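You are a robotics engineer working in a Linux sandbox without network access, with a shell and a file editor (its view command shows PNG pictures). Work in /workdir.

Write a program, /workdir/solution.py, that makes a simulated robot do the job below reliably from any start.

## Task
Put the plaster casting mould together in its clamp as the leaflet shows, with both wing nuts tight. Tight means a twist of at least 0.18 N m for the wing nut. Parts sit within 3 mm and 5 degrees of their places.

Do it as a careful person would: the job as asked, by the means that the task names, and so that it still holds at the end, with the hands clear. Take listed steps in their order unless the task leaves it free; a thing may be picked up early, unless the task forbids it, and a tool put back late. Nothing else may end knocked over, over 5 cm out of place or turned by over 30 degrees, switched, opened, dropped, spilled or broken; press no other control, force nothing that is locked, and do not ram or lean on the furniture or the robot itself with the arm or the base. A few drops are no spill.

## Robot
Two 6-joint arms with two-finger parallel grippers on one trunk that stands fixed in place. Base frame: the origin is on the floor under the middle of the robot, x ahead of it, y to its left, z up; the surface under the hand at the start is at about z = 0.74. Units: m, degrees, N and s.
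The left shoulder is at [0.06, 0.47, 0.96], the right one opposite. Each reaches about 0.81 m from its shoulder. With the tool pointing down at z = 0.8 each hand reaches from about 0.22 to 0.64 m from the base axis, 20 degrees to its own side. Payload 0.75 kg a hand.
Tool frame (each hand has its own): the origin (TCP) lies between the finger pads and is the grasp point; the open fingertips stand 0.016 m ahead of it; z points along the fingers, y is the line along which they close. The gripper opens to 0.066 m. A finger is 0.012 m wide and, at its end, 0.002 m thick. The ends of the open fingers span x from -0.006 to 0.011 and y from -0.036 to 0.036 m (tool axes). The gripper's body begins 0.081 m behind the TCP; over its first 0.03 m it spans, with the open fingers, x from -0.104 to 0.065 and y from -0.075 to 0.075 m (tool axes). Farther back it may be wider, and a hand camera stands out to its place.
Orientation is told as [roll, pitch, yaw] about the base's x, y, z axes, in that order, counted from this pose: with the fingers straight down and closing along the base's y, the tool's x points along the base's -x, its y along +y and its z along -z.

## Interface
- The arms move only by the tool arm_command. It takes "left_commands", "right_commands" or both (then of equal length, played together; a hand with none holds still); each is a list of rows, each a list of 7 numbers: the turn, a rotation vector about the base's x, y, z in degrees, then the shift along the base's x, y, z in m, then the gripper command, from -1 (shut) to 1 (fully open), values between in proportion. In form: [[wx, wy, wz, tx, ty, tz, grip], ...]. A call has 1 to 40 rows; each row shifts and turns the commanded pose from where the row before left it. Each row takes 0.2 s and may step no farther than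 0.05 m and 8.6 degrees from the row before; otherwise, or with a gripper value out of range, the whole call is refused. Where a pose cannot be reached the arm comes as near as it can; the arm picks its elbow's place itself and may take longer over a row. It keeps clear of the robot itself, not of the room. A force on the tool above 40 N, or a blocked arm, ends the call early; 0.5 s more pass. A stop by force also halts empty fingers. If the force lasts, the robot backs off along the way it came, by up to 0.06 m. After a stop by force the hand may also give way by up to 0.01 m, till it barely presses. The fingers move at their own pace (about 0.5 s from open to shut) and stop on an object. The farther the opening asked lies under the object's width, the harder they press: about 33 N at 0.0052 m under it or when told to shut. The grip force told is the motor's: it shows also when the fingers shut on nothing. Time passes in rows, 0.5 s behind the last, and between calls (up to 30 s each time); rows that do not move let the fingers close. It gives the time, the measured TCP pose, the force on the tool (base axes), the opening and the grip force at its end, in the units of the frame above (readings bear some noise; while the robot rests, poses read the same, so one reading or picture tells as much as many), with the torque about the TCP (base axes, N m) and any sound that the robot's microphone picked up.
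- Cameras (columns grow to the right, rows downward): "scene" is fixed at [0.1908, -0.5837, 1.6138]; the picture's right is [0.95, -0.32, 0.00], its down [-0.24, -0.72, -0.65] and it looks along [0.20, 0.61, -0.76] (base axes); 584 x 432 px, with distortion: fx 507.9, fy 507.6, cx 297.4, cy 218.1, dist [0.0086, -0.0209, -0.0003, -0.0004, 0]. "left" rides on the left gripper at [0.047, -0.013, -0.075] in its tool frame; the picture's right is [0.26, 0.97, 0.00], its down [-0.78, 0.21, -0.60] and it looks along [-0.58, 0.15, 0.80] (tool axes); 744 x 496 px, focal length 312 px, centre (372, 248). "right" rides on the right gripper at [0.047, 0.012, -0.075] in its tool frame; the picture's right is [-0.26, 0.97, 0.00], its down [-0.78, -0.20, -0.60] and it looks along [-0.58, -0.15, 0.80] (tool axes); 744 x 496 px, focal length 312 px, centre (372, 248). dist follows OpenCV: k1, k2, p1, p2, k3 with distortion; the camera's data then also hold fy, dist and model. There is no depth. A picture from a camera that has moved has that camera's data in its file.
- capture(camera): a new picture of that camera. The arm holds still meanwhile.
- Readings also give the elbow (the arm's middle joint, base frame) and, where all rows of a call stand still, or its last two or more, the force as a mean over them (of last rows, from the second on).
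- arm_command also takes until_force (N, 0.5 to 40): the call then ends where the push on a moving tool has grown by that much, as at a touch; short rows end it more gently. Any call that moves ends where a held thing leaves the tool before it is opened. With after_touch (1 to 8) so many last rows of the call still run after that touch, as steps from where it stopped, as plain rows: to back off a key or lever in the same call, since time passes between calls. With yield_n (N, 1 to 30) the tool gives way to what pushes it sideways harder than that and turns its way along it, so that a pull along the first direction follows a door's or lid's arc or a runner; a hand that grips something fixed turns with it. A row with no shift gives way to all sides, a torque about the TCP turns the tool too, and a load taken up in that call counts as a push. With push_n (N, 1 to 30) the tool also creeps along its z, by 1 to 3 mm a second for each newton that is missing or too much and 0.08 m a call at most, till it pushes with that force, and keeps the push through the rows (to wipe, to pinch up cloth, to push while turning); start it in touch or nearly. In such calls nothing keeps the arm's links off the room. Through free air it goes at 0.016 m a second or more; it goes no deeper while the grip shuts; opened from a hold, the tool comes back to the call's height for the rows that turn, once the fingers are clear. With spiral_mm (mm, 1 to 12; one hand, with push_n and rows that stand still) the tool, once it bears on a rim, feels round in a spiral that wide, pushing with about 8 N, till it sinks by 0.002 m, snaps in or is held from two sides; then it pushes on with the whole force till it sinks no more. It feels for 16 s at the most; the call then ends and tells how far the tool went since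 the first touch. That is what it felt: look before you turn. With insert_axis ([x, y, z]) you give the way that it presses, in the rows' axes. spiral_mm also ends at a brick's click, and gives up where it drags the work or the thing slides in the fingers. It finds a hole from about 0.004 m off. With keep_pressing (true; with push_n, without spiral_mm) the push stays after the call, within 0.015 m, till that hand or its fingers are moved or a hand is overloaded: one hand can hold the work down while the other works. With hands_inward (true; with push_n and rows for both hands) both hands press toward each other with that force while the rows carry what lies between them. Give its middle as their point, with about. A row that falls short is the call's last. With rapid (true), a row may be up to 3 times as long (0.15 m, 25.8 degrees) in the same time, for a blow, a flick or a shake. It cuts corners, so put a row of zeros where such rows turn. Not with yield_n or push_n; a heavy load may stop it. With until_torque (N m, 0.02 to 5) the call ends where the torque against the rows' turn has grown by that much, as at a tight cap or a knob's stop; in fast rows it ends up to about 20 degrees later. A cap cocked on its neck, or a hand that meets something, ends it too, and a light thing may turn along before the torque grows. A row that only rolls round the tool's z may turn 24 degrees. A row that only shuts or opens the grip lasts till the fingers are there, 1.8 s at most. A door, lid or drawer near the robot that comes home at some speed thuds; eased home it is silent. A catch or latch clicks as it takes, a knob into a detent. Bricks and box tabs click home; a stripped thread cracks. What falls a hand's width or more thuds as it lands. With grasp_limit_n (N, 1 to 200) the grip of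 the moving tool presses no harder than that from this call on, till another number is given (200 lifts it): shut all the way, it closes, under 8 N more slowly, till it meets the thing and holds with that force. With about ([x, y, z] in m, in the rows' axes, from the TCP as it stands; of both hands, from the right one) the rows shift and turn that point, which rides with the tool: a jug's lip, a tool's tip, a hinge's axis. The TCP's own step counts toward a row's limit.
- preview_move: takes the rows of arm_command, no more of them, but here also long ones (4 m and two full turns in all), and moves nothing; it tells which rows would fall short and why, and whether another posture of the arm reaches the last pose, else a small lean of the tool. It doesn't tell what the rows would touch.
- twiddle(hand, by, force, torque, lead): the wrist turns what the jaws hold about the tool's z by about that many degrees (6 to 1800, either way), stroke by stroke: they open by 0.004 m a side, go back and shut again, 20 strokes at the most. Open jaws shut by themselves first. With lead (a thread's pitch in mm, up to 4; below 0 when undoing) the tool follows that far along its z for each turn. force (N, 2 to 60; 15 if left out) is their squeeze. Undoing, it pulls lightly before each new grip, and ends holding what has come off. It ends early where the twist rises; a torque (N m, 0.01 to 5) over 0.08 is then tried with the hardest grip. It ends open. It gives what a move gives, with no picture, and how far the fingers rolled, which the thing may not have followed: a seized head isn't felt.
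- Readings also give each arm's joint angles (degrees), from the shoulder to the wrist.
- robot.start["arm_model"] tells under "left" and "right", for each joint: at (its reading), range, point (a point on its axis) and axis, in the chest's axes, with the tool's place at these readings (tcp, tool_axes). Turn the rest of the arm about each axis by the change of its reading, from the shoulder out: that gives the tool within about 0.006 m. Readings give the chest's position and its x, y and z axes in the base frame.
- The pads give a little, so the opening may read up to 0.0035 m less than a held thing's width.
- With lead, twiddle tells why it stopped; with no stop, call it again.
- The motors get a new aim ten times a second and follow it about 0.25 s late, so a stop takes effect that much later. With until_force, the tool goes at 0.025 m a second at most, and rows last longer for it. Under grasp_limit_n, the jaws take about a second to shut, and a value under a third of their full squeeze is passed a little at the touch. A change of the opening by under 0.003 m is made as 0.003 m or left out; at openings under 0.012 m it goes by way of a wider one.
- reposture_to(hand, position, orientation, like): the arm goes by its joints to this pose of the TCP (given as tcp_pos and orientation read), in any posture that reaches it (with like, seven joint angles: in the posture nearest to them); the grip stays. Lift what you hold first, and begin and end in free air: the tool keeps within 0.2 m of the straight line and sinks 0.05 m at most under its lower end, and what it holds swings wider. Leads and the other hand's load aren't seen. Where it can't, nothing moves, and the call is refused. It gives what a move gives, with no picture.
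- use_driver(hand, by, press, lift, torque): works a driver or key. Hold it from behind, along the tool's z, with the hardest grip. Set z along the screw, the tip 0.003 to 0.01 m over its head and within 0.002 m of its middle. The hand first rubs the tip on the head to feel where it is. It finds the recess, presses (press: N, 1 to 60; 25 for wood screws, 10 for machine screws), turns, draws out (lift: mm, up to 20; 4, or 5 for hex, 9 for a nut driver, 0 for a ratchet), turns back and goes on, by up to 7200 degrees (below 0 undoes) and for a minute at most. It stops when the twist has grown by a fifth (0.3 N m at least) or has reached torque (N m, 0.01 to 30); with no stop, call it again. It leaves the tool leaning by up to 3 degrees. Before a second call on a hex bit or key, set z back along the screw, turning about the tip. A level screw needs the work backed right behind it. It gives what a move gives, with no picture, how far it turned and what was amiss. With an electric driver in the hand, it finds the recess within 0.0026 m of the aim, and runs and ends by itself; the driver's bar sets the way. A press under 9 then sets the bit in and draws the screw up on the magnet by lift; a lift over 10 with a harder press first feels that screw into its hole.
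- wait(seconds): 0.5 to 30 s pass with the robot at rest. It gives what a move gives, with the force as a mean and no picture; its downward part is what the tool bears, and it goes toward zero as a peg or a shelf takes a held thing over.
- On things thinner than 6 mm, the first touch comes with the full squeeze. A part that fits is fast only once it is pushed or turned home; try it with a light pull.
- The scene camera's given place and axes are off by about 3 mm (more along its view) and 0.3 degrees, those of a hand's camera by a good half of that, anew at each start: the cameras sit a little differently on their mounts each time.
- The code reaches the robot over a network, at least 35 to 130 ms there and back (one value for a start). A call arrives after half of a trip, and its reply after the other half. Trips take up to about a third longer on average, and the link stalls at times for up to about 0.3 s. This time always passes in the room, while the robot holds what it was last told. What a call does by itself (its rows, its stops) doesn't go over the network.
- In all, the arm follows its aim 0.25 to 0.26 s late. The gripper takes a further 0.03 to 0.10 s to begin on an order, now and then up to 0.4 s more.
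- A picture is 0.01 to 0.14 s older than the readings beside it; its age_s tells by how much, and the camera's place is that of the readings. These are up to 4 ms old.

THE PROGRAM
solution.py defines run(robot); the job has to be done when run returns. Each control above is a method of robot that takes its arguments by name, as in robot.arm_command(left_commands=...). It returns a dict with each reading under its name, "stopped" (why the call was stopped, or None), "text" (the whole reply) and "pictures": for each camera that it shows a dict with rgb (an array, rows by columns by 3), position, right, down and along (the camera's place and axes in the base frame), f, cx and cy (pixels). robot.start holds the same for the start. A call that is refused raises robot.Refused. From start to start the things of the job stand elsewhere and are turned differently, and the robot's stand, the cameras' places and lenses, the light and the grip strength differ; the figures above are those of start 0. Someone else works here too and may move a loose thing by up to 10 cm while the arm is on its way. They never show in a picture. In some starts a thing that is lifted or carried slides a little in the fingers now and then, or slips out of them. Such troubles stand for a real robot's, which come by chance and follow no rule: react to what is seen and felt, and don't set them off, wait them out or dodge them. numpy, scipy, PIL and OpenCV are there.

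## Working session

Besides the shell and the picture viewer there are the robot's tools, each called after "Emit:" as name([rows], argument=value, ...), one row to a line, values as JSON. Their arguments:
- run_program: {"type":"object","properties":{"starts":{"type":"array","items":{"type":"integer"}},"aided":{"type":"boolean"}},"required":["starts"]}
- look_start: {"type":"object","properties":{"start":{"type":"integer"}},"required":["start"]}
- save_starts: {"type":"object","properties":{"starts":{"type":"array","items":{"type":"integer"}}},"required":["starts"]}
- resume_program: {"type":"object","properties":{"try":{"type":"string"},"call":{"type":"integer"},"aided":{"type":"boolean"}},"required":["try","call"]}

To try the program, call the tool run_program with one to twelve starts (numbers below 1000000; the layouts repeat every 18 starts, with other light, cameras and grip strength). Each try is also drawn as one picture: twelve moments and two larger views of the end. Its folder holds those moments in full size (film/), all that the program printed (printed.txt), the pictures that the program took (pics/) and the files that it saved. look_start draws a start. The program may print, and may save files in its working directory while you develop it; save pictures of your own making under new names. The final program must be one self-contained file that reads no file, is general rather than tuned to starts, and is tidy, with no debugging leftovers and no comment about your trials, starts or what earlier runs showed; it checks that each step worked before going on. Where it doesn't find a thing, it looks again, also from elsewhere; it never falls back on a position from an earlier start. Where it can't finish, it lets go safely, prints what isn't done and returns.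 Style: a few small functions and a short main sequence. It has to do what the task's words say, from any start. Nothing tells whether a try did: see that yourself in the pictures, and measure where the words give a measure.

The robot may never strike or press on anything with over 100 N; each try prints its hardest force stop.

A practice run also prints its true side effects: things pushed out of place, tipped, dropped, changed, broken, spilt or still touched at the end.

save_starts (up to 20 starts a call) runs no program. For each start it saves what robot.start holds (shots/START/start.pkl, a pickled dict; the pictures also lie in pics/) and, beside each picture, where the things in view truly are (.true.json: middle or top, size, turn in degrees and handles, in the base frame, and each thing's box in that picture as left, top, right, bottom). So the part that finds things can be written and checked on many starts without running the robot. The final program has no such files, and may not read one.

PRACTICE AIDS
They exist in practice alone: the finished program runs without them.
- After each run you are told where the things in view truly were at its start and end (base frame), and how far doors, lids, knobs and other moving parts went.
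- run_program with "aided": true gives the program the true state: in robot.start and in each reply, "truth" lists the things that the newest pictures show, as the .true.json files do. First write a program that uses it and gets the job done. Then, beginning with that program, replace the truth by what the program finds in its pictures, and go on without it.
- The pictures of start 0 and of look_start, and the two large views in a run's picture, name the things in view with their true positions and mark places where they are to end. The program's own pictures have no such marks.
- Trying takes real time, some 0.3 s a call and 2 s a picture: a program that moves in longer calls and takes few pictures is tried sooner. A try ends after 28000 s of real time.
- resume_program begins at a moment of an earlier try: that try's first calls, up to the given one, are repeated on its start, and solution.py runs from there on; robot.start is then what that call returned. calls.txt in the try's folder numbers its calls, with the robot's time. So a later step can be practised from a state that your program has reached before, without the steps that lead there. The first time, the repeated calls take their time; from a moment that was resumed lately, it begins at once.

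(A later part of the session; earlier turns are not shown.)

```bash
cd /workdir/dev; for s in 19 21 22 24 25 30 32 34; do echo $s $(ls ../runs/025_start$s/look_* | wc -l) $(ls ../runs/025_start$s/look_* | tail -1); done; grep -n "" ../runs/025_start22/printed.txt | awk -F'[][ ]' '$2>=130 && $2<=156 || /Trying/' | cut -c1-230; sed -n 136,142p ../runs/025_start22/calls.txt
```

```text
19 72 ../runs/025_start19/look_104.pkl
21 123 ../runs/025_start21/look_233.pkl
22 47 ../runs/025_start22/look_071.pkl
24 65 ../runs/025_start24/look_084.pkl
25 94 ../runs/025_start25/look_145.pkl
30 65 ../runs/025_start30/look_073.pkl
32 73 ../runs/025_start32/look_106.pkl
34 64 ../runs/025_start34/look_137.pkl
103:[131 282s]   settle 2 calls miss [-0.7  1.6  2.4] max 1.9 q [ 49.  43.  69.  -3.  75. -13.]
104:[132 282s] look 50 right cl89 le79 fo76 si93 si100 nu89 jump [ 0.7 -2.4 -0.5 -0.1  0.   0.1] 0.7s
105:[134 285s]   settle 2 calls miss [-0.1 -0.6 -1.8] max 0.9 q [ 49.  44.  70.  -3.  72. -13.]
106:[137 288s] look 51 right cl86 le79 si93 si90 nu92 jump [-0.1 -0.8 -0.8 -0.  -0.   0. ] 0.5s
107:[137 288s]   held w 15.9 sc 0.9015872478485107 [ -2.3  35.9  71.3  -8.3  -1.2 179.6] err [ 1.4  1.3 -0. ]
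108:[137 288s] PICK side right t5 s0 l0 w15 w 15.9 in hand [-0.8 -0.2  1.6  0.7 -0.3 -0.1] score 0.90
109:[137 288s] PLACE side spot [390.1 -23.9   0.    0.    0.  150. ] cost 3.1
110:[138 294s] STOPPED stopped in row 23 (right hand): the held thing left the tool; the commanded pose is now the measured one
111:Trying again, since the arm was stopped on its way.
112:[138 294s] PLACE side spot [390.1 -23.9   0.    0.    0.  150. ] cost 3.1
113:[141 299s] PLAN side at [ 572.6 -101.1   35. ] right t-20 s0 l0 w15 cost 3.9 SPOT margin 5 1.0s
114:[144 305s] look 52 right le79 si100 si? jump [-0.5 -0.8 -0.4  0.2 -0.1 -0. ] 0.3s
115:[146 308s]   settle 2 calls miss [-0.6  0.6 -0.3] max 0.9 q [ 32.  52.  53.   8.  58. -27.]
116:[147 308s] look 53 right le79 si98 si? jump [ 0.4 -0.3 -0.8 -0.1  0.1  0. ] 0.3s
117:[148 309s]   settle 1 calls miss [-1.   0.  -2.4] max 1.3 q [ 33.  55.  50.   8.  58. -27.]
118:[151 312s] look 54 right cl83 le79 fo92 si86 si? jump [-1.1 -0.2 -1.  -0.   0.   0. ] 0.5s
119:[151 312s]   held w 15.6 sc 0.8620890378952026 [  25.4   36.8   69.4  -32.3    0.2 -176.7] off [195.6 -53.5  16.2] rot [-0.1  1.4 85.5] err [2.2 2.1 0.2]
120:[151 312s] PICK side right t-20 s0 l0 w15 w 15.6 in hand [ 2.6 -0.1  1.9  0.2  0.7  0.3] score 0.86
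121:[151 312s] PLACE side spot [ 293.9  115.1    0.    -0.    -0.  -120. ] cost 3.2
122:[154 319s] look 55 right cl99 le79 fo98 si90 si? si96 nu96 jump [ 1.3  0.9 -0.7 -0.3  0.2  0.1] 0.6s
123:[154 319s]   held w 15.4 sc 0.9021856784820557 [  25.4   36.7   69.5  -32.2    0.4 -176.7] off [ 0.4  1.7 17.8] rot [ 0.4 -0.4  0.3] err [ 1.1  2.5 -0.2]
124:[155 321s]   settle 1 calls miss [0.6 1.5 3.5] max 2.2 q [65. 51. 57. -4. 53.  6.]
125:[156 321s] look 56 right cl94 le79 fo86 si93 si? si96 nu94 jump [ 0.2 -0.2 -0.9  0.  -0.1  0.1] 0.5s
126:[156 321s]   held w 15.4 sc 0.9250771999359131 [  25.5   36.7   69.5  -32.2    0.4 -176.8] off [-1.4 -2.   5.8] rot [-0.4  0.3  0. ] err [ 0.8  2.3 -0.2]
136 287.9 s arm_command
137 288.0 s capture
138 294.0 s arm_command
139 295.8 s reposture_to
140 297.4 s arm_command
141 299.4 s arm_command
142 304.6 s arm_command
```

View /workdir/runs/025_start22/film.png

```text
The path /workdir/runs/025_start22/film.png does not exist. Please provide a valid path.
```

```bash
cd /workdir/runs; for s in 21 22 24 25 30 32 34; do echo $s: $(ls 025_start$s | grep pkl | sed 's/look_0*//; s/.pkl//; s/mark_/m/' | tr '\n' ' '); done; cat ../dev/e10.py; cat ../mont.py
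```

```text
21: 1 2 3 4 5 6 7 8 9 10 11 12 13 14 15 16 17 18 19 20 21 22 23 24 25 26 27 28 29 30 31 32 33 34 35 36 37 38 39 40 41 42 43 44 45 46 47 48 49 50 51 52 53 54 55 56 57 58 59 60 61 62 63 64 65 66 67 68 69 70 71 72 73 74 75 76 77 78 79 80 81 82 83 84 85 86 87 88 89 90 91 92 93 94 95 96 97 98 99 100 101 102 103 104 105 106 107 108 111 112 113 114 116 131 207 216 219 223 225 227 229 231 233 m152 m18 m198 m232 m264 m292 m314 m343 m372 m395 m434 m470 m522 m590
22: 1 2 3 4 5 6 7 8 9 10 11 12 13 14 15 16 17 18 19 20 21 22 23 24 25 26 27 28 29 30 31 33 35 36 37 38 39 40 41 42 43 44 45 46 47 48 71 m125 m161 m18 m190 m217 m39 m68 m95
24: 1 2 3 4 5 6 7 8 9 10 11 12 13 14 15 16 17 18 19 20 21 22 23 24 25 26 27 28 29 30 31 32 33 34 35 36 37 38 39 40 41 42 43 44 45 46 47 48 49 50 51 52 53 54 55 56 57 58 60 61 65 67 69 71 84 m124 m153 m18 m185 m209 m240 m274 m296 m330 m363 m393 m480 m552 m689 m93
25: 1 2 3 4 5 6 7 8 9 10 11 12 13 14 15 16 17 18 19 20 21 22 23 24 25 26 27 28 29 30 31 32 33 34 35 36 37 38 39 40 41 42 43 44 45 46 47 48 49 50 51 52 53 54 55 56 57 58 59 60 61 62 63 64 65 66 67 68 69 70 71 72 73 74 75 76 77 78 79 80 81 82 83 84 85 86 87 88 91 93 95 97 110 145 m103 m135 m158 m186 m217 m237 m270 m306 m329 m364 m397 m41 m422 m83
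30: 1 2 3 4 5 6 7 8 9 10 11 12 13 14 15 16 17 18 19 20 21 22 23 24 25 26 27 28 29 30 31 32 33 34 35 36 37 38 39 40 41 42 43 44 45 46 47 48 49 50 51 52 53 54 55 56 57 58 59 60 61 62 63 64 73 m135 m165 m196 m229 m25 m262 m287 m323 m355 m387 m492 m564 m59 m745 m87
32: 1 2 3 4 5 6 7 8 9 10 11 12 13 14 15 16 17 18 19 20 21 22 23 24 25 26 27 28 29 30 31 32 33 34 35 36 37 38 39 40 41 42 43 44 45 46 47 48 49 50 51 52 53 54 56 57 58 59 60 61 62 63 64 65 66 67 68 69 70 71 72 73 106 m120 m147 m168 m18 m197 m219 m251 m284 m324 m356 m387 m466 m50 m555 m71 m733 m98
34: 1 2 3 4 5 6 7 8 9 10 11 12 13 14 15 16 17 18 19 20 21 22 23 24 25 26 27 28 29 30 31 32 33 34 35 36 37 38 39 40 41 42 43 44 45 46 47 48 49 50 51 52 53 54 55 56 57 58 59 61 65 66 67 137 m101 m124 m155 m177 m18 m211 m242 m275 m308 m345 m374 m50 m75
def run(robot):
    c=start_cell(robot,'/workdir/runs/017_start0/mark_379.pkl',379)
    c.arms[1].in_step=False
    fasten(c); c.park(); mark('end')
import sys,pickle,cv2,numpy as np
def mont(ims,cols=2,out='/tmp/a.png',scale=1):
    ims=list(ims); 
    while len(ims)%cols: ims.append(np.zeros_like(ims[0]))
    im=np.vstack([np.hstack(ims[i:i+cols]) for i in range(0,len(ims),cols)])
    if scale!=1: im=cv2.resize(im,None,fx=scale,fy=scale,interpolation=cv2.INTER_AREA if scale<1 else cv2.INTER_CUBIC)
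    cv2.imwrite(out,im)
if __name__=='__main__':
    L=pickle.load(open(sys.argv[1],'rb')); idx=[int(i) for i in sys.argv[2].split(',')]
    ims=[]
    for i in idx:
        im=L[i]['cam']['rgb'][:,:,::-1].copy(); cv2.putText(im,f"{i} {L[i]['tag']}",(5,480),0,0.6,(255,0,255),2); ims.append(im)
    mont(ims,int(sys.argv[3]) if len(sys.argv)>3 else 2,sys.argv[4] if len(sys.argv)>4 else '/tmp/a.png')
```

```bash
cd /workdir; ls; wc -l src/*.py; ls dev; ls runs | tail -15
```

```text
base.py
build.py
dev
mont.py
old
pics
runs
shots
solution.py
src
start0
survey.py
topview.py
  210 src/p1_shapes.py
  412 src/p2_vision.py
  186 src/p3_arm.py
  166 src/p4_cell.py
  158 src/p5_plan.py
  223 src/p6_handle.py
   94 src/p7_nuts.py
   26 src/p8_main.py
 1475 total
bundle.py
cmp.py
e1.py
e10.py
e2.py
e3.py
e4.py
e5.py
e6.py
e7.py
e8.py
e9.py
ed.py
ev.py
full.py
lib.py
log.py
relook.py
show.py
t1.py
t10.py
t11.py
t12.py
t13.py
t14.py
t15.py
t2.py
t3.py
t4.py
t5.py
t6.py
t7.py
t8.py
t9.py
tail.py
tr.py
024_start26
024_start28
024_start29
024_start30
024_start32
024_start33
024_start34
025_start19
025_start21
025_start22
025_start24
025_start25
025_start30
025_start32
025_start34
```

```bash
cd /workdir; cat src/p1_shapes.py src/p2_vision.py
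```

```text
"""Put the casting mould together in its clamp and tighten both wing nuts.

Models of the parts are fitted to the edges in the pictures. The same fit calibrates the arms,
so every pick and every placing is steered by what the hand's camera has just seen.
Lengths are in mm and angles in degrees; heights count from the table top.
"""
from collections import namedtuple
from contextlib import suppress
from functools import lru_cache
from itertools import islice, product

import cv2
import numpy as np
from numpy.linalg import inv, norm
from scipy.spatial.transform import Rotation

TABLE_HEIGHT = 740
TABLE, PLASTER, PINE, TEAK, STEEL, SHADE, BLACK, ROOM = range(8)


class Trouble(Exception):
    """A step that could not be done."""


# ---------------------------------------------------------------- poses

def unit(v):
    return v / np.maximum(norm(v, axis=-1, keepdims=True), 1e-12)


def shift(x=0.0, y=0.0, z=0.0):
    T = np.eye(4)
    T[:3, 3] = x, y, z
    return T


def twist(v):
    """The pose for a shift and a rotation vector."""
    T = shift(*v[:3])
    T[:3, :3] = cv2.Rodrigues(np.radians(v[3:]))[0]
    return T


def untwist(T):
    return np.r_[T[:3, 3], Rotation.from_matrix(T[:3, :3]).as_rotvec(degrees=True)]


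def turn(axis, angle):
    return twist(np.eye(6)[3 + "xyz".index(axis)] * angle)


def bearing(v):
    return np.degrees(np.arctan2(v[1], v[0]))


def carry(T, points):
    return points @ T[:3, :3].T + T[:3, 3]


def lever(points):
    """How points move under a small twist about the origin."""
    swing = np.radians(np.cross(np.eye(3), points[..., None, :])).swapaxes(-1, -2)
    return np.concatenate([np.broadcast_to(np.eye(3), swing.shape), swing], -1)


def adjoint(T):
    """Takes a small twist in the frame T to one about the origin."""
    R = T[:3, :3]
    return np.block([[R, -lever(T[:3, 3])[:, 3:] @ R], [np.zeros((3, 3)), R]])


DOWN = turn("y", 180)


# ---------------------------------------------------------------- shapes

class Block:
    """A convex solid between two polygons, less its holes."""

    def __init__(self, low, high, stuff=None, holes=()):
        self.low, self.high = low, high = np.array(low, float), np.array(high, float)
        self.stuff, self.holes = stuff, holes
        caps = [np.cross(p, np.roll(p, -1, 0)).sum(0) for p in (low, high)]
        normals = unit(np.vstack([np.cross(np.roll(low, -1, 0) - low, high - low), *caps]))
        on = np.vstack([low, low[0], high[0]])
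        self.normals = normals * np.sign(((on - (low + high).mean(0) / 2) * normals).sum(1))[:, None]
        self.offsets = (self.normals * on).sum(1)

    def gap(self, points):
        """Roughly how far points lie outside the solid."""
        outside = (points @ self.normals.T - self.offsets).max(-1)
        return np.max([outside] + [-hole.gap(points) for hole in self.holes], 0)

    def span(self, origin, rays, grow=0.0):
        """Where rays enter and leave the solid, and the normals there."""
        slope = rays @ self.normals.T
        slope[np.abs(slope) < 1e-9] = 1e-9
        t = (self.offsets + grow - self.normals @ origin) / slope
        enter, leave = np.where(slope < 0, t, -1e4), np.where(slope > 0, t, 1e4)
        return enter.max(1), leave.min(1), self.normals[enter.argmax(1)], self.normals[leave.argmin(1)]

    def edges(self, step):
        """Rows of point, direction and, on a curved wall, the normals on either side."""
        k = len(self.low)
        pair = np.c_[self.normals[:k], np.roll(self.normals[:k], 1, 0)]
        curved = (pair[:, :3] * pair[:, 3:]).sum(1, keepdims=True) > 0.9
        start = np.vstack([self.low, self.high, self.low])
        along = np.vstack([np.roll(self.low, -1, 0), np.roll(self.high, -1, 0), self.high]) - start
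        counts = np.maximum(1, np.round(norm(along, axis=1) / step)).astype(int)
        i = np.repeat(np.arange(3 * k), counts)
        share = np.concatenate([(np.arange(n) + 0.5) / n for n in counts])[:, None]
        return np.c_[start[i] + share * along[i], unit(along)[i], np.vstack([0 * pair, 0 * pair, pair * curved])[i]]


class Shape:
    """Blocks, with points along their edges. A block of no material only marks room to keep out of."""

    def __init__(self, *blocks, step=3.0):
        self.blocks, self.step = blocks, step
        rows = [(b, np.vstack([c.edges(step) for c in (b, *b.holes)])) for b in blocks if b.stuff is not None]
        self.edges = np.vstack([e[b.gap(e[:, :3]) < 0.03] for b, e in rows])
        self.points = self.edges[:, :3]
        self.centre = (self.points.min(0) + self.points.max(0)) / 2
        self.radius = norm(self.points - self.centre, axis=1).max() + step
        (x0, y0, z0), (x1, y1, _) = self.points.min(0), self.points.max(0)
        self.sole = np.array(rect(x0, x1, y0, y1, z0))

    def gap(self, points):
        points = points[norm(points - self.centre, axis=1) < self.radius + 30]
        return min(block.gap(points).min(initial=30) for block in self.blocks)


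def clearance(shape, T, other, other_T):
    """Roughly the least distance between two shapes, up to 30 mm."""
    if norm(carry(T, shape.centre) - carry(other_T, other.centre)) > shape.radius + other.radius + 30:
        return 30
    between = inv(T) @ other_T
    return min(shape.gap(carry(between, other.points)), other.gap(carry(inv(between), shape.points)))


def rect(x0, x1, y0, y1, z):
    return [[x1, y0, z], [x1, y1, z], [x0, y1, z], [x0, y0, z]]


def box(x0, x1, y0, y1, z0, z1, stuff=BLACK, holes=()):
    return Block(rect(x0, x1, y0, y1, z0), rect(x0, x1, y0, y1, z1), stuff, holes)


def square(a, b, z0, z1, stuff=None, holes=()):
    return Block(rect(-a, a, -a, a, z0), rect(-b, b, -b, b, z1), stuff, holes)


def cone(r0, r1, z0, z1, stuff=None, holes=(), x=0, y=0, n=32):
    a = np.arange(n) * 2 * np.pi / n
    low, high = (np.c_[x + r * np.cos(a), y + r * np.sin(a), np.full(n, z)] for r, z in ((r0, z0), (r1, z1)))
    return Block(low, high, stuff, holes)


def mitred(inner, outer, z):
    return [(outer, outer, z), (-outer, outer, z), (-inner, inner, z), (inner, inner, z)]


BOARD_TOP, FOOT_FLOOR, SIDE_HEIGHT, RECESS, COLLAR_HEIGHT, BAR_HEIGHT = 18, 14, 70, 6, 22, 12
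ROD_Y, ROD_TOP = 85, 145
CAVITY = cone(22, 31, 0, SIDE_HEIGHT)
WING = np.array([(9.8, 1), (14.4, 5.4), (19.6, 11.5), (19.4, 16.3), (18.5, 18.4), (15.8, 20.3), (10.8, 18.6), (7.1, 10.7)])
SHAPES = {
    "clamp": Shape(
        box(-78, 78, -115.2, 115.2, 0, 16.7, PINE),
        Block(rect(-78, 78, -115.2, 115.2, 16.7), rect(-76.7, 76.7, -113.9, 113.9, BOARD_TOP), PINE),
        square(67.7, 67.7, BOARD_TOP, 23.5, TEAK, [square(57, 57, BOARD_TOP, 22), square(57, 58.7, 22, 23.5)]),
        *[cone(3.6, 3.6, 24.8, ROD_TOP - 0.5, STEEL, y=y, n=24) for y in (ROD_Y, -ROD_Y)],
        *[cone(7.3, 7.3, BOARD_TOP, 24.8, STEEL, y=y, n=6) for y in (ROD_Y, -ROD_Y)], step=4),
    "leaflet": Shape(
        Block(rect(0, 2, -210, 210, 0), rect(148, 150, -210, 210, 257), PLASTER),
        Block(rect(0, 200, -210, 210, 0), rect(148, 200, -210, 210, 257)), step=10),
    "foot": Shape(
        square(56, 56, 0, 19.8, PLASTER, [square(45.5, 45.5, FOOT_FLOOR, 18), square(45.5, 47.5, 18, 19.8)]),
        cone(20.8, 20.8, FOOT_FLOOR, 27, PLASTER), cone(20.8, 19, 27, 29, PLASTER)),
    "side": Shape(
        Block(mitred(15.4, 44.8, 0), mitred(21.6, 44.8, 68.9), PLASTER, [CAVITY]),
        Block(mitred(21.6, 44.8, 68.9), mitred(21.7, 43.8, SIDE_HEIGHT), PLASTER, [CAVITY])),
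    "collar": Shape(square(56, 56, 0, COLLAR_HEIGHT, PLASTER, [
        square(47.5, 45.5, 0, 2), square(45.5, 45.5, 2, RECESS), cone(30, 34, RECESS, COLLAR_HEIGHT)])),
    "bar": Shape(box(-24.9, 24.9, -103, 103, 0, BAR_HEIGHT, TEAK, [
        cone(14.9, 14.9, 0, BAR_HEIGHT), *[cone(4.6, 4.6, 0, BAR_HEIGHT, y=y, n=16) for y in (ROD_Y, -ROD_Y)]])),
    "nut": Shape(
        cone(9.6, 7.6, 0, 10.6, SHADE, [cone(4.4, 4.4, 0, 10.6, n=16)], n=24),
        *[Block(*(np.c_[np.full(len(WING), x), s * WING[:, 0], WING[:, 1]] for x in (-1.8, 1.8)), SHADE)
          for s in (1, -1)], step=2),
}
TABLE_TOP = Shape(box(-500, 1500, -1500, 1500, -50, 0, TABLE), step=1000), np.eye(4)
FOREARM_SHAPE = Shape(box(0, 190, -22, 22, -15, 15), box(190, 320, -38, 38, -22, 22), step=8)
FINGER = [(16.4, -1.6, 8.3, 0.2, 1.7), (-30, -17.7, 17.6, 4.5, 22), (-75, -29, 26.6, 8.7, 27)]


@lru_cache(None)
def fingers(width):
    """Both fingers in the tool's frame, from the tips back."""
    outlines = [[rect(x0, x1, s * (width / 2 + inner), s * (width / 2 + outer), z)
                 for z, x0, x1, inner, outer in FINGER] for s in (1, -1)]
    return Shape(*[Block(a, b, BLACK) for finger in outlines for a, b in zip(finger, finger[1:])])


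@lru_cache(None)
def gripper(width, hand):
    """The fingers with the gripper's body, its cameras and the wrist."""
    camera = -12 if hand == "left" else 12
    return Shape(*fingers(width).blocks, box(-30, 25, -76, 76, -105, -75), box(-104, -35, -22, 22, -128, -82),
                 box(25, 62, camera - 11, camera + 11, -100, -66), cone(33, 33, -215, -105, n=8), step=6)


# ---------------------------------------------------------------- what is known, and how well

STATES = 120
FIRM = np.zeros(6)


def flat(spread, angle):
    """The doubt about a thing that stands on the table."""
    return np.array([spread, spread, 0, 0, 0, angle])


def loose(spread, angle):
    return np.repeat([spread, angle], 3)


class Belief:
    """One Gaussian over the errors of all frames."""

    def __init__(self):
        self.mean, self.cov, self.used = np.zeros(STATES), np.zeros((STATES, STATES)), 0

    def claim(self):
        self.used += 6
        return slice(self.used - 6, self.used)

    def restart(self, i, doubt):
        self.mean[i] = self.cov[i] = self.cov[:, i] = 0
        self.cov[i, i] = np.diag(np.square(doubt))


class Frame:
    """An uncertain pose, relative to a parent frame or to the table."""

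    def __init__(self, belief):
        self.belief, self.i, self.anchor, self.parent = belief, belief.claim(), None, None

    def put(self, pose, doubt, parent=None):
        self.anchor, self.parent = pose, parent
        self.belief.restart(self.i, doubt)
        return self

    def drift(self, doubt, about=np.eye(4)):
        root = adjoint(about) * doubt
        self.belief.cov[self.i, self.i] += root @ root.T

    def rattle(self, play, kept=0.85):
        """Forget a share of what was learnt about a frame that has only so much play."""
        self.belief.mean[self.i] *= kept
        self.belief.cov[self.i] *= kept
        self.belief.cov[:, self.i] *= kept
        self.drift(play * np.sqrt(1 - kept ** 2))

    def local(self):
        return self.anchor @ twist(self.belief.mean[self.i])

    def pose(self):
        return self.parent.pose() @ self.local() if self.parent else self.local()

    def sway(self):
        """The frame's twist for a change of each state."""
        sway = self.parent.sway() if self.parent else np.zeros((6, STATES))
        sway[:, self.i] += adjoint(self.pose())
        return sway


class Thing(Frame):
    def __init__(self, belief, kind):
        super().__init__(belief)
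        self.kind, self.shape = kind, SHAPES.get(kind)
        self.lost, self.score, self.seat, self.origin = True, None, None, None

    def middle(self):
        return carry(self.pose(), self.shape.centre)


# ---------------------------------------------------------------- pictures

def ramp(x, middle, width):
    return np.clip((x - middle) / width + 0.5, 0, 1)


def classify(rgb):
    """For each pixel, how much it looks like each material; the table sets the white balance."""
    log = np.log(cv2.GaussianBlur(rgb, (0, 0), 0.6) + 8)
    red, blue, light = log[..., 0] - log[..., 1], log[..., 2] - log[..., 1], log[..., 1]
    table = (red + blue < -0.14) & (red < -0.04) & (light > 3.9)
    usual = [np.median(c[table]) for c in (red, blue, light)] if table.mean() > 0.01 else (-0.14, -0.12, 5.0)
    red, blue, light = red - usual[0], blue - usual[1], light - usual[2]
    lit, green = ramp(light, -0.95, 0.4), 1 - ramp(red, 0.07, 0.07)
    wood = ramp(red - blue, 0.26, 0.16) * ramp(red, 0.12, 0.08)
    teak = np.maximum(ramp(red + 0.35 * blue, 0.33, 0.1), ramp(-light, 0.75, 0.3) * ramp(red - blue, 0.55, 0.2))
    grey = (1 - wood) * (1 - green)
    steel = (1 - wood) * np.maximum((1 - green) * ramp(light, -0.3, 0.3), ramp(light, 0.3, 0.2))
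    shade = 1 - ramp(light, -0.3, 0.3)
    return np.dstack([green * lit, grey * ramp(light, -0.5, 0.4), wood * (1 - teak) * lit,
                      wood * teak * ramp(light, -1.6, 0.4), steel, shade, (1 - lit) * (1 - wood),
                      np.full_like(lit, 0.5)]).astype(np.float32)


def camera_pose(picture):
    u, _, v = np.linalg.svd(np.array([picture["right"], picture["down"], picture["along"]]).T)
    T = shift(*(1000 * np.array(picture["position"]) - [0, 0, TABLE_HEIGHT]))
    T[:3, :3] = u @ v
    return T


def sample(image, pixels):
    pixels = pixels.astype(np.float32)
    return cv2.remap(image, pixels[..., 0], pixels[..., 1], cv2.INTER_LINEAR, borderMode=cv2.BORDER_REPLICATE)


def cast(bodies, origin, rays):
    """What each ray meets first: its distance, normal, material and body."""
    n = len(rays)
    depth = -origin[2] / np.minimum(rays[:, 2], -0.05)
    normal, who = np.tile([0.0, 0.0, 1.0], (n, 1)), np.full(n, -1)
    stuff = np.where(np.abs(origin[0] + rays[:, 0] * depth - 600) < 380, TABLE, ROOM)
    for k, (shape, T) in enumerate(bodies):
        start, local = carry(inv(T), origin), rays @ T[:3, :3]
        near = np.flatnonzero(norm(np.cross(shape.centre - start, local), axis=1) < shape.radius)
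        for block in (b for b in shape.blocks if len(near) and b.stuff is not None):
            enter, leave, facing, _ = block.span(start, local[near])
            hit = (0 < enter) & (enter < np.minimum(leave, depth[near]))
            i, enter, leave, facing = near[hit], enter[hit], leave[hit], facing[hit]
            spans = [hole.span(start, local[i], 0.02) for hole in block.holes]
            for into, out, _, wall in spans + spans[-2::-1]:
                through = (into <= enter) & (enter < out)
                enter[through], facing[through] = out[through], -wall[through]
            hit = enter < np.minimum(leave, depth[i])
            i = i[hit]
            depth[i], normal[i], stuff[i], who[i] = enter[hit], facing[hit] @ T[:3, :3].T, block.stuff, k
    stuff[(stuff == SHADE) & (normal[:, 2] > 0.7)] = STEEL
    return depth, normal, stuff, who


class View:
    """A picture with its camera and the things that may show in it."""

    def __init__(self, picture, camera, things):
        self.camera, self.things = camera, things
        self.rgb = picture["rgb"].astype(np.float32)
        self.stuff = stuff = classify(self.rgb)
        self.blurred = lru_cache(5)(lambda blur: cv2.GaussianBlur(stuff, (0, 0), blur / 2.5))
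        self.size = np.array(self.rgb.shape[1::-1])
        self.focal = np.array([picture["f"], picture.get("fy", picture["f"])])
        self.centre, self.dist = np.array([picture["cx"], picture["cy"]]), picture.get("dist", np.zeros(5))

    def known(self):
        return [thing for thing in self.things if thing.anchor is not None]

    def bodies(self):
        return [(thing.shape, thing.pose()) for thing in self.known()]

    def project(self, points):
        local = carry(inv(self.camera.pose()), points)
        xy = local[..., :2] / np.maximum(local[..., 2:], 1)
        r2 = np.minimum((xy * xy).sum(-1, keepdims=True), 1.5)
        return self.centre + self.focal * xy * (1 + self.dist[0] * r2 + self.dist[1] * r2 * r2)

    def rays(self, pixels):
        return unit(np.c_[(pixels - self.centre) / self.focal, np.ones(len(pixels))]) @ self.camera.pose()[:3, :3].T

    def contains(self, pixels):
        return ((pixels > 3) & (pixels < self.size - 4)).all(-1)

    def at(self, pixels):
        x, y = np.moveaxis(np.clip(pixels.round().astype(int), 0, self.size - 1), -1, 0)
        return y, x


class Outline:
    """The edges of a thing that a view should show, with the materials on either side."""

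    def __init__(self, view, thing, most=400):
        T, eye = thing.pose(), view.camera.pose()[:3, 3]
        edges = thing.shape.edges
        local = edges[:, :3] - carry(inv(T), eye)
        edges = edges[(edges[:, 6:9] * local).sum(1) * (edges[:, 9:] * local).sum(1) <= 0]
        edges = edges[view.contains(view.project(carry(T, edges[:, :3])))]
        stride = 1 + len(edges) // (3 * most)
        edges = edges[::stride]
        points, along = carry(T, edges[:, :3]), edges[:, 3:6] @ T[:3, :3].T
        distance, rays = norm(points - eye, axis=1), unit(points - eye)
        across, pixel = unit(np.cross(along, rays)), 1 / view.focal[0]
        beside = unit(rays + np.stack([-across, across]) * pixel)
        met = cast(view.bodies(), eye, beside.reshape(-1, 3))
        depth, normal, stuff, who = (m.reshape(2, len(points), *m.shape[1:]) for m in met)
        off = ((eye + beside * depth[..., None] - points) * normal).sum(-1)
        slack, curved = 2 + 6 * pixel * distance, edges[:, 6:].any(1)
        on = (np.abs(off) < 0.1 + (0.3 + 3 * curved) * pixel * distance) & (np.abs(depth - distance) < slack * (1 + 2 * curved))
        crease = on.all(0) & (((normal[1] - normal[0]) * across).sum(1) < 0)
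        step = ((normal[0] * normal[1]).sum(1) < 0.85) | (np.abs(depth[0] - depth[1]) > 2 + slack)
        shows = ((on & (who == view.known().index(thing))).any(0) & (on | (depth > distance)).all(0)
                 & ((stuff[0] != stuff[1]) | (step & ~crease & (stuff[0] != BLACK))))
        self.view, self.thing, self.points, self.sides = view, thing, points[shows], stuff[:, shows]
        self.lengths = stride * thing.shape.step * norm(np.cross(along, rays), axis=1)[shows]
        self.rise = (normal[1, :, 2] - normal[0, :, 2])[shows]
        self.pixels = view.project(self.points)
        self.motion = np.stack([view.project(self.points + e / 100) - self.pixels for e in np.eye(3)], -1) * 100
        tangent, outward = (np.einsum("nij,nj->ni", self.motion, v[shows]) for v in (along, across))
        self.normals = unit(outward - unit(tangent) * (unit(tangent) * outward).sum(1, keepdims=True))
        self.contour = (self.sides[0] != self.sides[1]) & (self.sides != ROOM).all(0)

    def jacobian(self):
        return self.motion @ lever(self.points) @ (self.thing.sway() - self.view.camera.sway())

    def match(self, reach):
        """How far along its normal each edge really lies, and how sure that is."""
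        if not len(self.points):
            return np.zeros(0), np.zeros(0)
        t = np.arange(-2 * int(2.5 * reach + 4), 2 * int(2.5 * reach + 4) + 1) / 2
        line = self.pixels[:, None] + self.normals[:, None] * t[:, None]
        tangent = (self.normals[:, ::-1] * [1, -1])[:, None]
        colour = sum(sample(self.view.rgb, line + s * tangent) for s in (-1.2, 0, 1.2)) / 3
        change = np.roll(colour, -2, 1) - np.roll(colour, 2, 1)
        strength, stuff, k = norm(change, axis=2) / 1.73, sample(self.view.stuff, line), np.arange(len(line))
        sure = strength ** 2 / (strength ** 2 + 64) * (strength + 30) / (strength + 60)
        for side, roll in zip(self.sides, (4, -4)):
            black = stuff[..., BLACK] * ~np.isin(side, (BLACK, SHADE))[:, None]
            sure *= np.roll((0.05 + stuff[k, :, side]) * (1 - 0.9 * black), roll, 1)
        shaded = (self.sides[0] == self.sides[1]) & (np.abs(self.rise) > 0.5)
        shaded_wrongly = shaded[:, None] & (change.sum(2) * self.rise[:, None] < 0)
        peak = (strength >= np.roll(strength, 1, 1)) & (strength > np.roll(strength, -1, 1)) & (np.abs(t) < t[-1] - 2)
        sure *= peak * np.where(shaded_wrongly, 0.1, 1)
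        j = (sure * np.exp(-0.5 * (t / reach) ** 2)).argmax(1).clip(1, len(t) - 2)
        a, b, c = (strength[k, j + d] for d in (-1, 0, 1))
        return t[j] + np.clip(0.25 * (a - c) / np.minimum(a - 2 * b + c, -1e-6), -0.5, 0.5), sure[k, j]

    def contrast(self, moves, blur):
        """For each trial move of the pixels, how well the contour parts the right materials."""
        stuff = self.view.blurred(blur)
        (a, b), normals = self.sides[:, self.contour], self.normals[self.contour]
        pixels = (self.pixels + moves)[:, self.contour]
        before, behind = self.view.at(pixels - blur * normals), self.view.at(pixels + blur * normals)
        right, wrong = (stuff[(*before, i)] * stuff[(*behind, j)] for i, j in ((a, b), (b, a)))
        return (right - wrong).sum(1) / (len(a) + 10)


def lock_on(view, thing, cov):
    """Move the states, within the doubt cov, till the thing's contour lies on its picture."""
    random, belief = np.random.default_rng(0), thing.belief
    values, vectors = np.linalg.eigh(cov)
    root = vectors * np.sqrt(np.maximum(values, 0))
    for _ in range(8):
        outline = Outline(view, thing, 100)
        if outline.contour.sum() < 10:
            return
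        jacobian = outline.jacobian()
        spread = np.sqrt(np.square(np.einsum("ni,nij->nj", outline.normals, jacobian) @ root).sum(1).mean())
        if spread < 1.5:
            return
        trials = random.normal(size=(1000, STATES)) @ root.T
        moves = (trials @ jacobian.reshape(-1, STATES).T).reshape(len(trials), -1, 2)
        best = np.argsort(-outline.contrast(moves, int(np.clip(spread / 2, 1, 12))))[:10]
        belief.mean += trials[best].mean(0)
        root = root * 0.55


def refine(view, thing, mean, cov, reaches=(4, 3, 2, 1.5, 1.2)):
    """Fit the states to the thing's edges and to what was believed before; gives the doubt that is left."""
    for reach in reaches:
        outline = Outline(view, thing)
        offset, sure = outline.match(reach)
        weight = sure * (sure > 0.1) / (1 + (offset / (0.6 * reach)) ** 2) ** 2
        weight *= 4 / max(1, weight.sum() / 50)
        slope = np.einsum("ni,nij->nj", outline.normals, outline.jacobian())
        left = np.linalg.solve(np.eye(STATES) + cov @ slope.T @ (slope * weight[:, None]), cov)
        thing.belief.mean = mean + left @ slope.T @ (weight * (offset + slope @ (thing.belief.mean - mean)))
    return (left + left.T) / 2


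def mismatch(view, thing, outline):
    """The share of a thing's picture that shows bare table, or plaster where the table should show through a hole."""
    T, eye = thing.pose(), view.camera.pose()[:3, 3]
    pixels = np.random.default_rng(0).uniform(outline.pixels.min(0), outline.pixels.max(0), (800, 2))
    rays, seen = view.rays(pixels), view.stuff[view.at(pixels)]
    _, _, expected, who = cast(view.bodies(), eye, rays)
    enter, leave, _, _ = thing.shape.blocks[0].span(carry(inv(T), eye), rays @ T[:3, :3])
    inside = (who == view.known().index(thing)) & (expected != SHADE) & (expected != STEEL)
    return (seen[inside, TABLE].sum() + seen[(enter < leave) & (expected == TABLE), PLASTER].sum()) / (inside.sum() + 20)


def agreement(view, thing, share=0.25, inner=False):
    """From 0 to 1, how well the picture bears out a thing's contour or its inner edges; None if too little shows."""
    outline = Outline(view, thing)
    dark = np.array([view.stuff[(*view.at(outline.pixels + s * outline.normals), BLACK)] > 0.5 for s in (-3, 3)])
    clear = ~dark.all(0) & ~(dark & (outline.sides == TABLE)).any(0)
    for counts in [clear & (outline.contour != inner)] + [clear] * (thing.parent is not None):
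        if counts.sum() >= 15 and outline.lengths[counts].sum() >= share * 4 * thing.shape.radius:
            offset, sure = outline.match(1.5)
            tolerance = 1 + 0.5 * view.focal[0] / norm(thing.middle() - view.camera.pose()[:3, 3])
            edges = (ramp(sure, 0.15, 0.2) * (np.abs(offset) < tolerance))[counts].mean()
            return edges * np.clip(1.12 - 3 * mismatch(view, thing, outline), 0, 1)
    return None


TRUSTED = 0.5


def measure(view, thing):
    """Learn from a thing's edges, unless they disagree with the picture; gives the agreement."""
    belief = thing.belief
    if agreement(view, thing, share=0.1) is None:
        return None
    mean = belief.mean.copy()
    lock_on(view, thing, belief.cov)
    left = refine(view, thing, mean, belief.cov)
    score = agreement(view, thing)
    if (score or 0) >= TRUSTED:
        belief.cov = left
    else:
        belief.mean = mean
    return score


def measure_from(views, thing, poses, doubt):
    """Measure a thing from the one of several poses, in its parent's frame, that leads to the best agreement."""
    belief, tried = thing.belief, []
    mean, cov = belief.mean, belief.cov
    for T in poses:
        belief.mean, belief.cov = mean.copy(), cov.copy()
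        thing.put(T, doubt, thing.parent)
        for view in views:
            measure(view, thing)
        score = np.mean([agreement(view, thing) or 0 for view in views])
        tried.append((score, T, belief.mean, belief.cov))
    best = max(tried, key=lambda t: t[0])
    keep_first = best[0] < max(TRUSTED, tried[0][0] + 0.05)
    thing.score, thing.anchor, belief.mean, belief.cov = tried[0] if keep_first else best


WORK_AREA = np.array([(220, -700), (820, 750)])
SYMMETRY = {"clamp": 180, "leaflet": 360, "foot": 90, "side": 360, "collar": 90, "bar": 180, "nut": 180}
NEEDED = {"clamp": 0.55, "leaflet": 0.55, "foot": 0.75, "side": 0.75, "collar": 0.62, "bar": 0.75, "nut": 0.75}
INNER_SLACK = {"foot": 0.15, "collar": 0.45}  # Only their inner edges tell these two apart.


def unexplained(view, shape):
    """Spots on the table where a shape's material shows and no known thing does, with their areas."""
    eye, shows = view.camera.pose()[:3, 3], view.stuff[..., shape.blocks[0].stuff] > 0.5
    if shape is SHAPES["nut"]:
        _, blobs, stats, _ = cv2.connectedComponentsWithStats(shows.astype(np.uint8))
        shows &= stats[blobs, cv2.CC_STAT_AREA] < (50 * view.focal[0] / eye[2]) ** 2
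    pixels = 2 * np.argwhere(shows[::2, ::2])[:, ::-1]
    rays = view.rays(pixels)
    distance = (shape.centre[2] - eye[2]) / np.minimum(rays[:, 2], -0.01)
    spots, areas = eye[:2] + rays[:, :2] * distance[:, None], (2 * distance / view.focal[0]) ** 2
    keep = np.flatnonzero(((spots > WORK_AREA[0]) & (spots < WORK_AREA[1])).all(1))
    keep = keep[cast(view.bodies(), eye, rays[keep])[3] < 0]
    return spots[keep], areas[keep]


def guesses(view, thing):
    """Likely poses of a thing on the table, the best first."""
    shape, eye = thing.shape, view.camera.pose()[:3, 3]
    cell = np.clip(1.2 * shape.radius, 40, 100)
    spots, areas = unexplained(view, shape)
    cells, index = np.unique(spots // cell, axis=0, return_inverse=True)
    steps = np.linspace(-0.6 * cell, 0.6 * cell, 25)
    grid = np.array([(x, y, 0) for x in steps for y in steps])
    yaws = range(-18, 19, 3) if thing.kind in ("clamp", "leaflet") else range(0, SYMMETRY[thing.kind], 10)
    found = []
    for middle in (cells[np.bincount(index.ravel(), areas, len(cells)) > 0.04 * cell ** 2] + 0.5) * cell:
        blur = int(np.clip(0.06 * cell * view.focal[0] / norm(np.r_[middle, 0] - eye), 1, 12))
        for yaw in yaws:
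            T = shift(*middle) @ turn("z", yaw) @ shift(*-shape.centre[:2])
            outline = Outline(view, thing.put(T, FIRM), 60)
            scores = outline.contrast(np.einsum("nij,gj->gni", outline.motion, grid), blur)
            found.append((scores.max(), shift(*grid[scores.argmax()]) @ T))
    thing.anchor, kept = None, []
    for score, T in sorted(found, key=lambda f: -f[0]):
        if score > 0.2 and sum(norm(carry(T, shape.centre) - carry(K, shape.centre)) < cell / 3 for K in kept) < 3:
            kept.append(T)
    return kept[:24]


def try_pose(view, thing, T):
    """Fit a thing alone, from a guess; gives how well it agrees, and its pose."""
    belief = thing.belief
    thing.put(T, flat(0.1 * thing.shape.radius, 6))
    own = np.zeros((STATES, STATES))
    own[thing.i, thing.i] = belief.cov[thing.i, thing.i]
    mean = belief.mean.copy()
    lock_on(view, thing, own / 4)
    refine(view, thing, mean, own, (3, 2, 1.2))
    score, T = agreement(view, thing, share=0.5) or 0, thing.pose()
    if thing.kind in INNER_SLACK:
        score = min(score, (agreement(view, thing, inner=True) or 0) + INNER_SLACK[thing.kind])
    thing.anchor = None
    return score, T


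def apart(shape, T, other, other_T):
    return clearance(shape, T, other, other_T) > -3 and norm(carry(T, shape.centre) - carry(other_T, other.centre)) > 18


def search(view, things):
    """Find lost things of one kind on the table; those that stay lost keep the place where they were."""
    if not things:
        return
    first, before = things[0], [(t, None if t.anchor is None else t.pose()) for t in things]
    for thing in things:
        thing.put(None, FIRM)
    for score, T in sorted((try_pose(view, first, T) for T in guesses(view, first)), key=lambda f: -f[0]):
        if before and score > NEEDED[first.kind] and all(apart(first.shape, T, *body) for body in view.bodies()):
            before.sort(key=lambda b: 150 if b[1] is None else norm((b[1] - T)[:3, 3]))
            thing = before.pop(0)[0].put(T, flat(20, 4))
            thing.lost, thing.score = False, score if first.kind == "leaflet" else measure(view, thing)
    for thing, T in before:
        thing.put(T, flat(6, 4))
```

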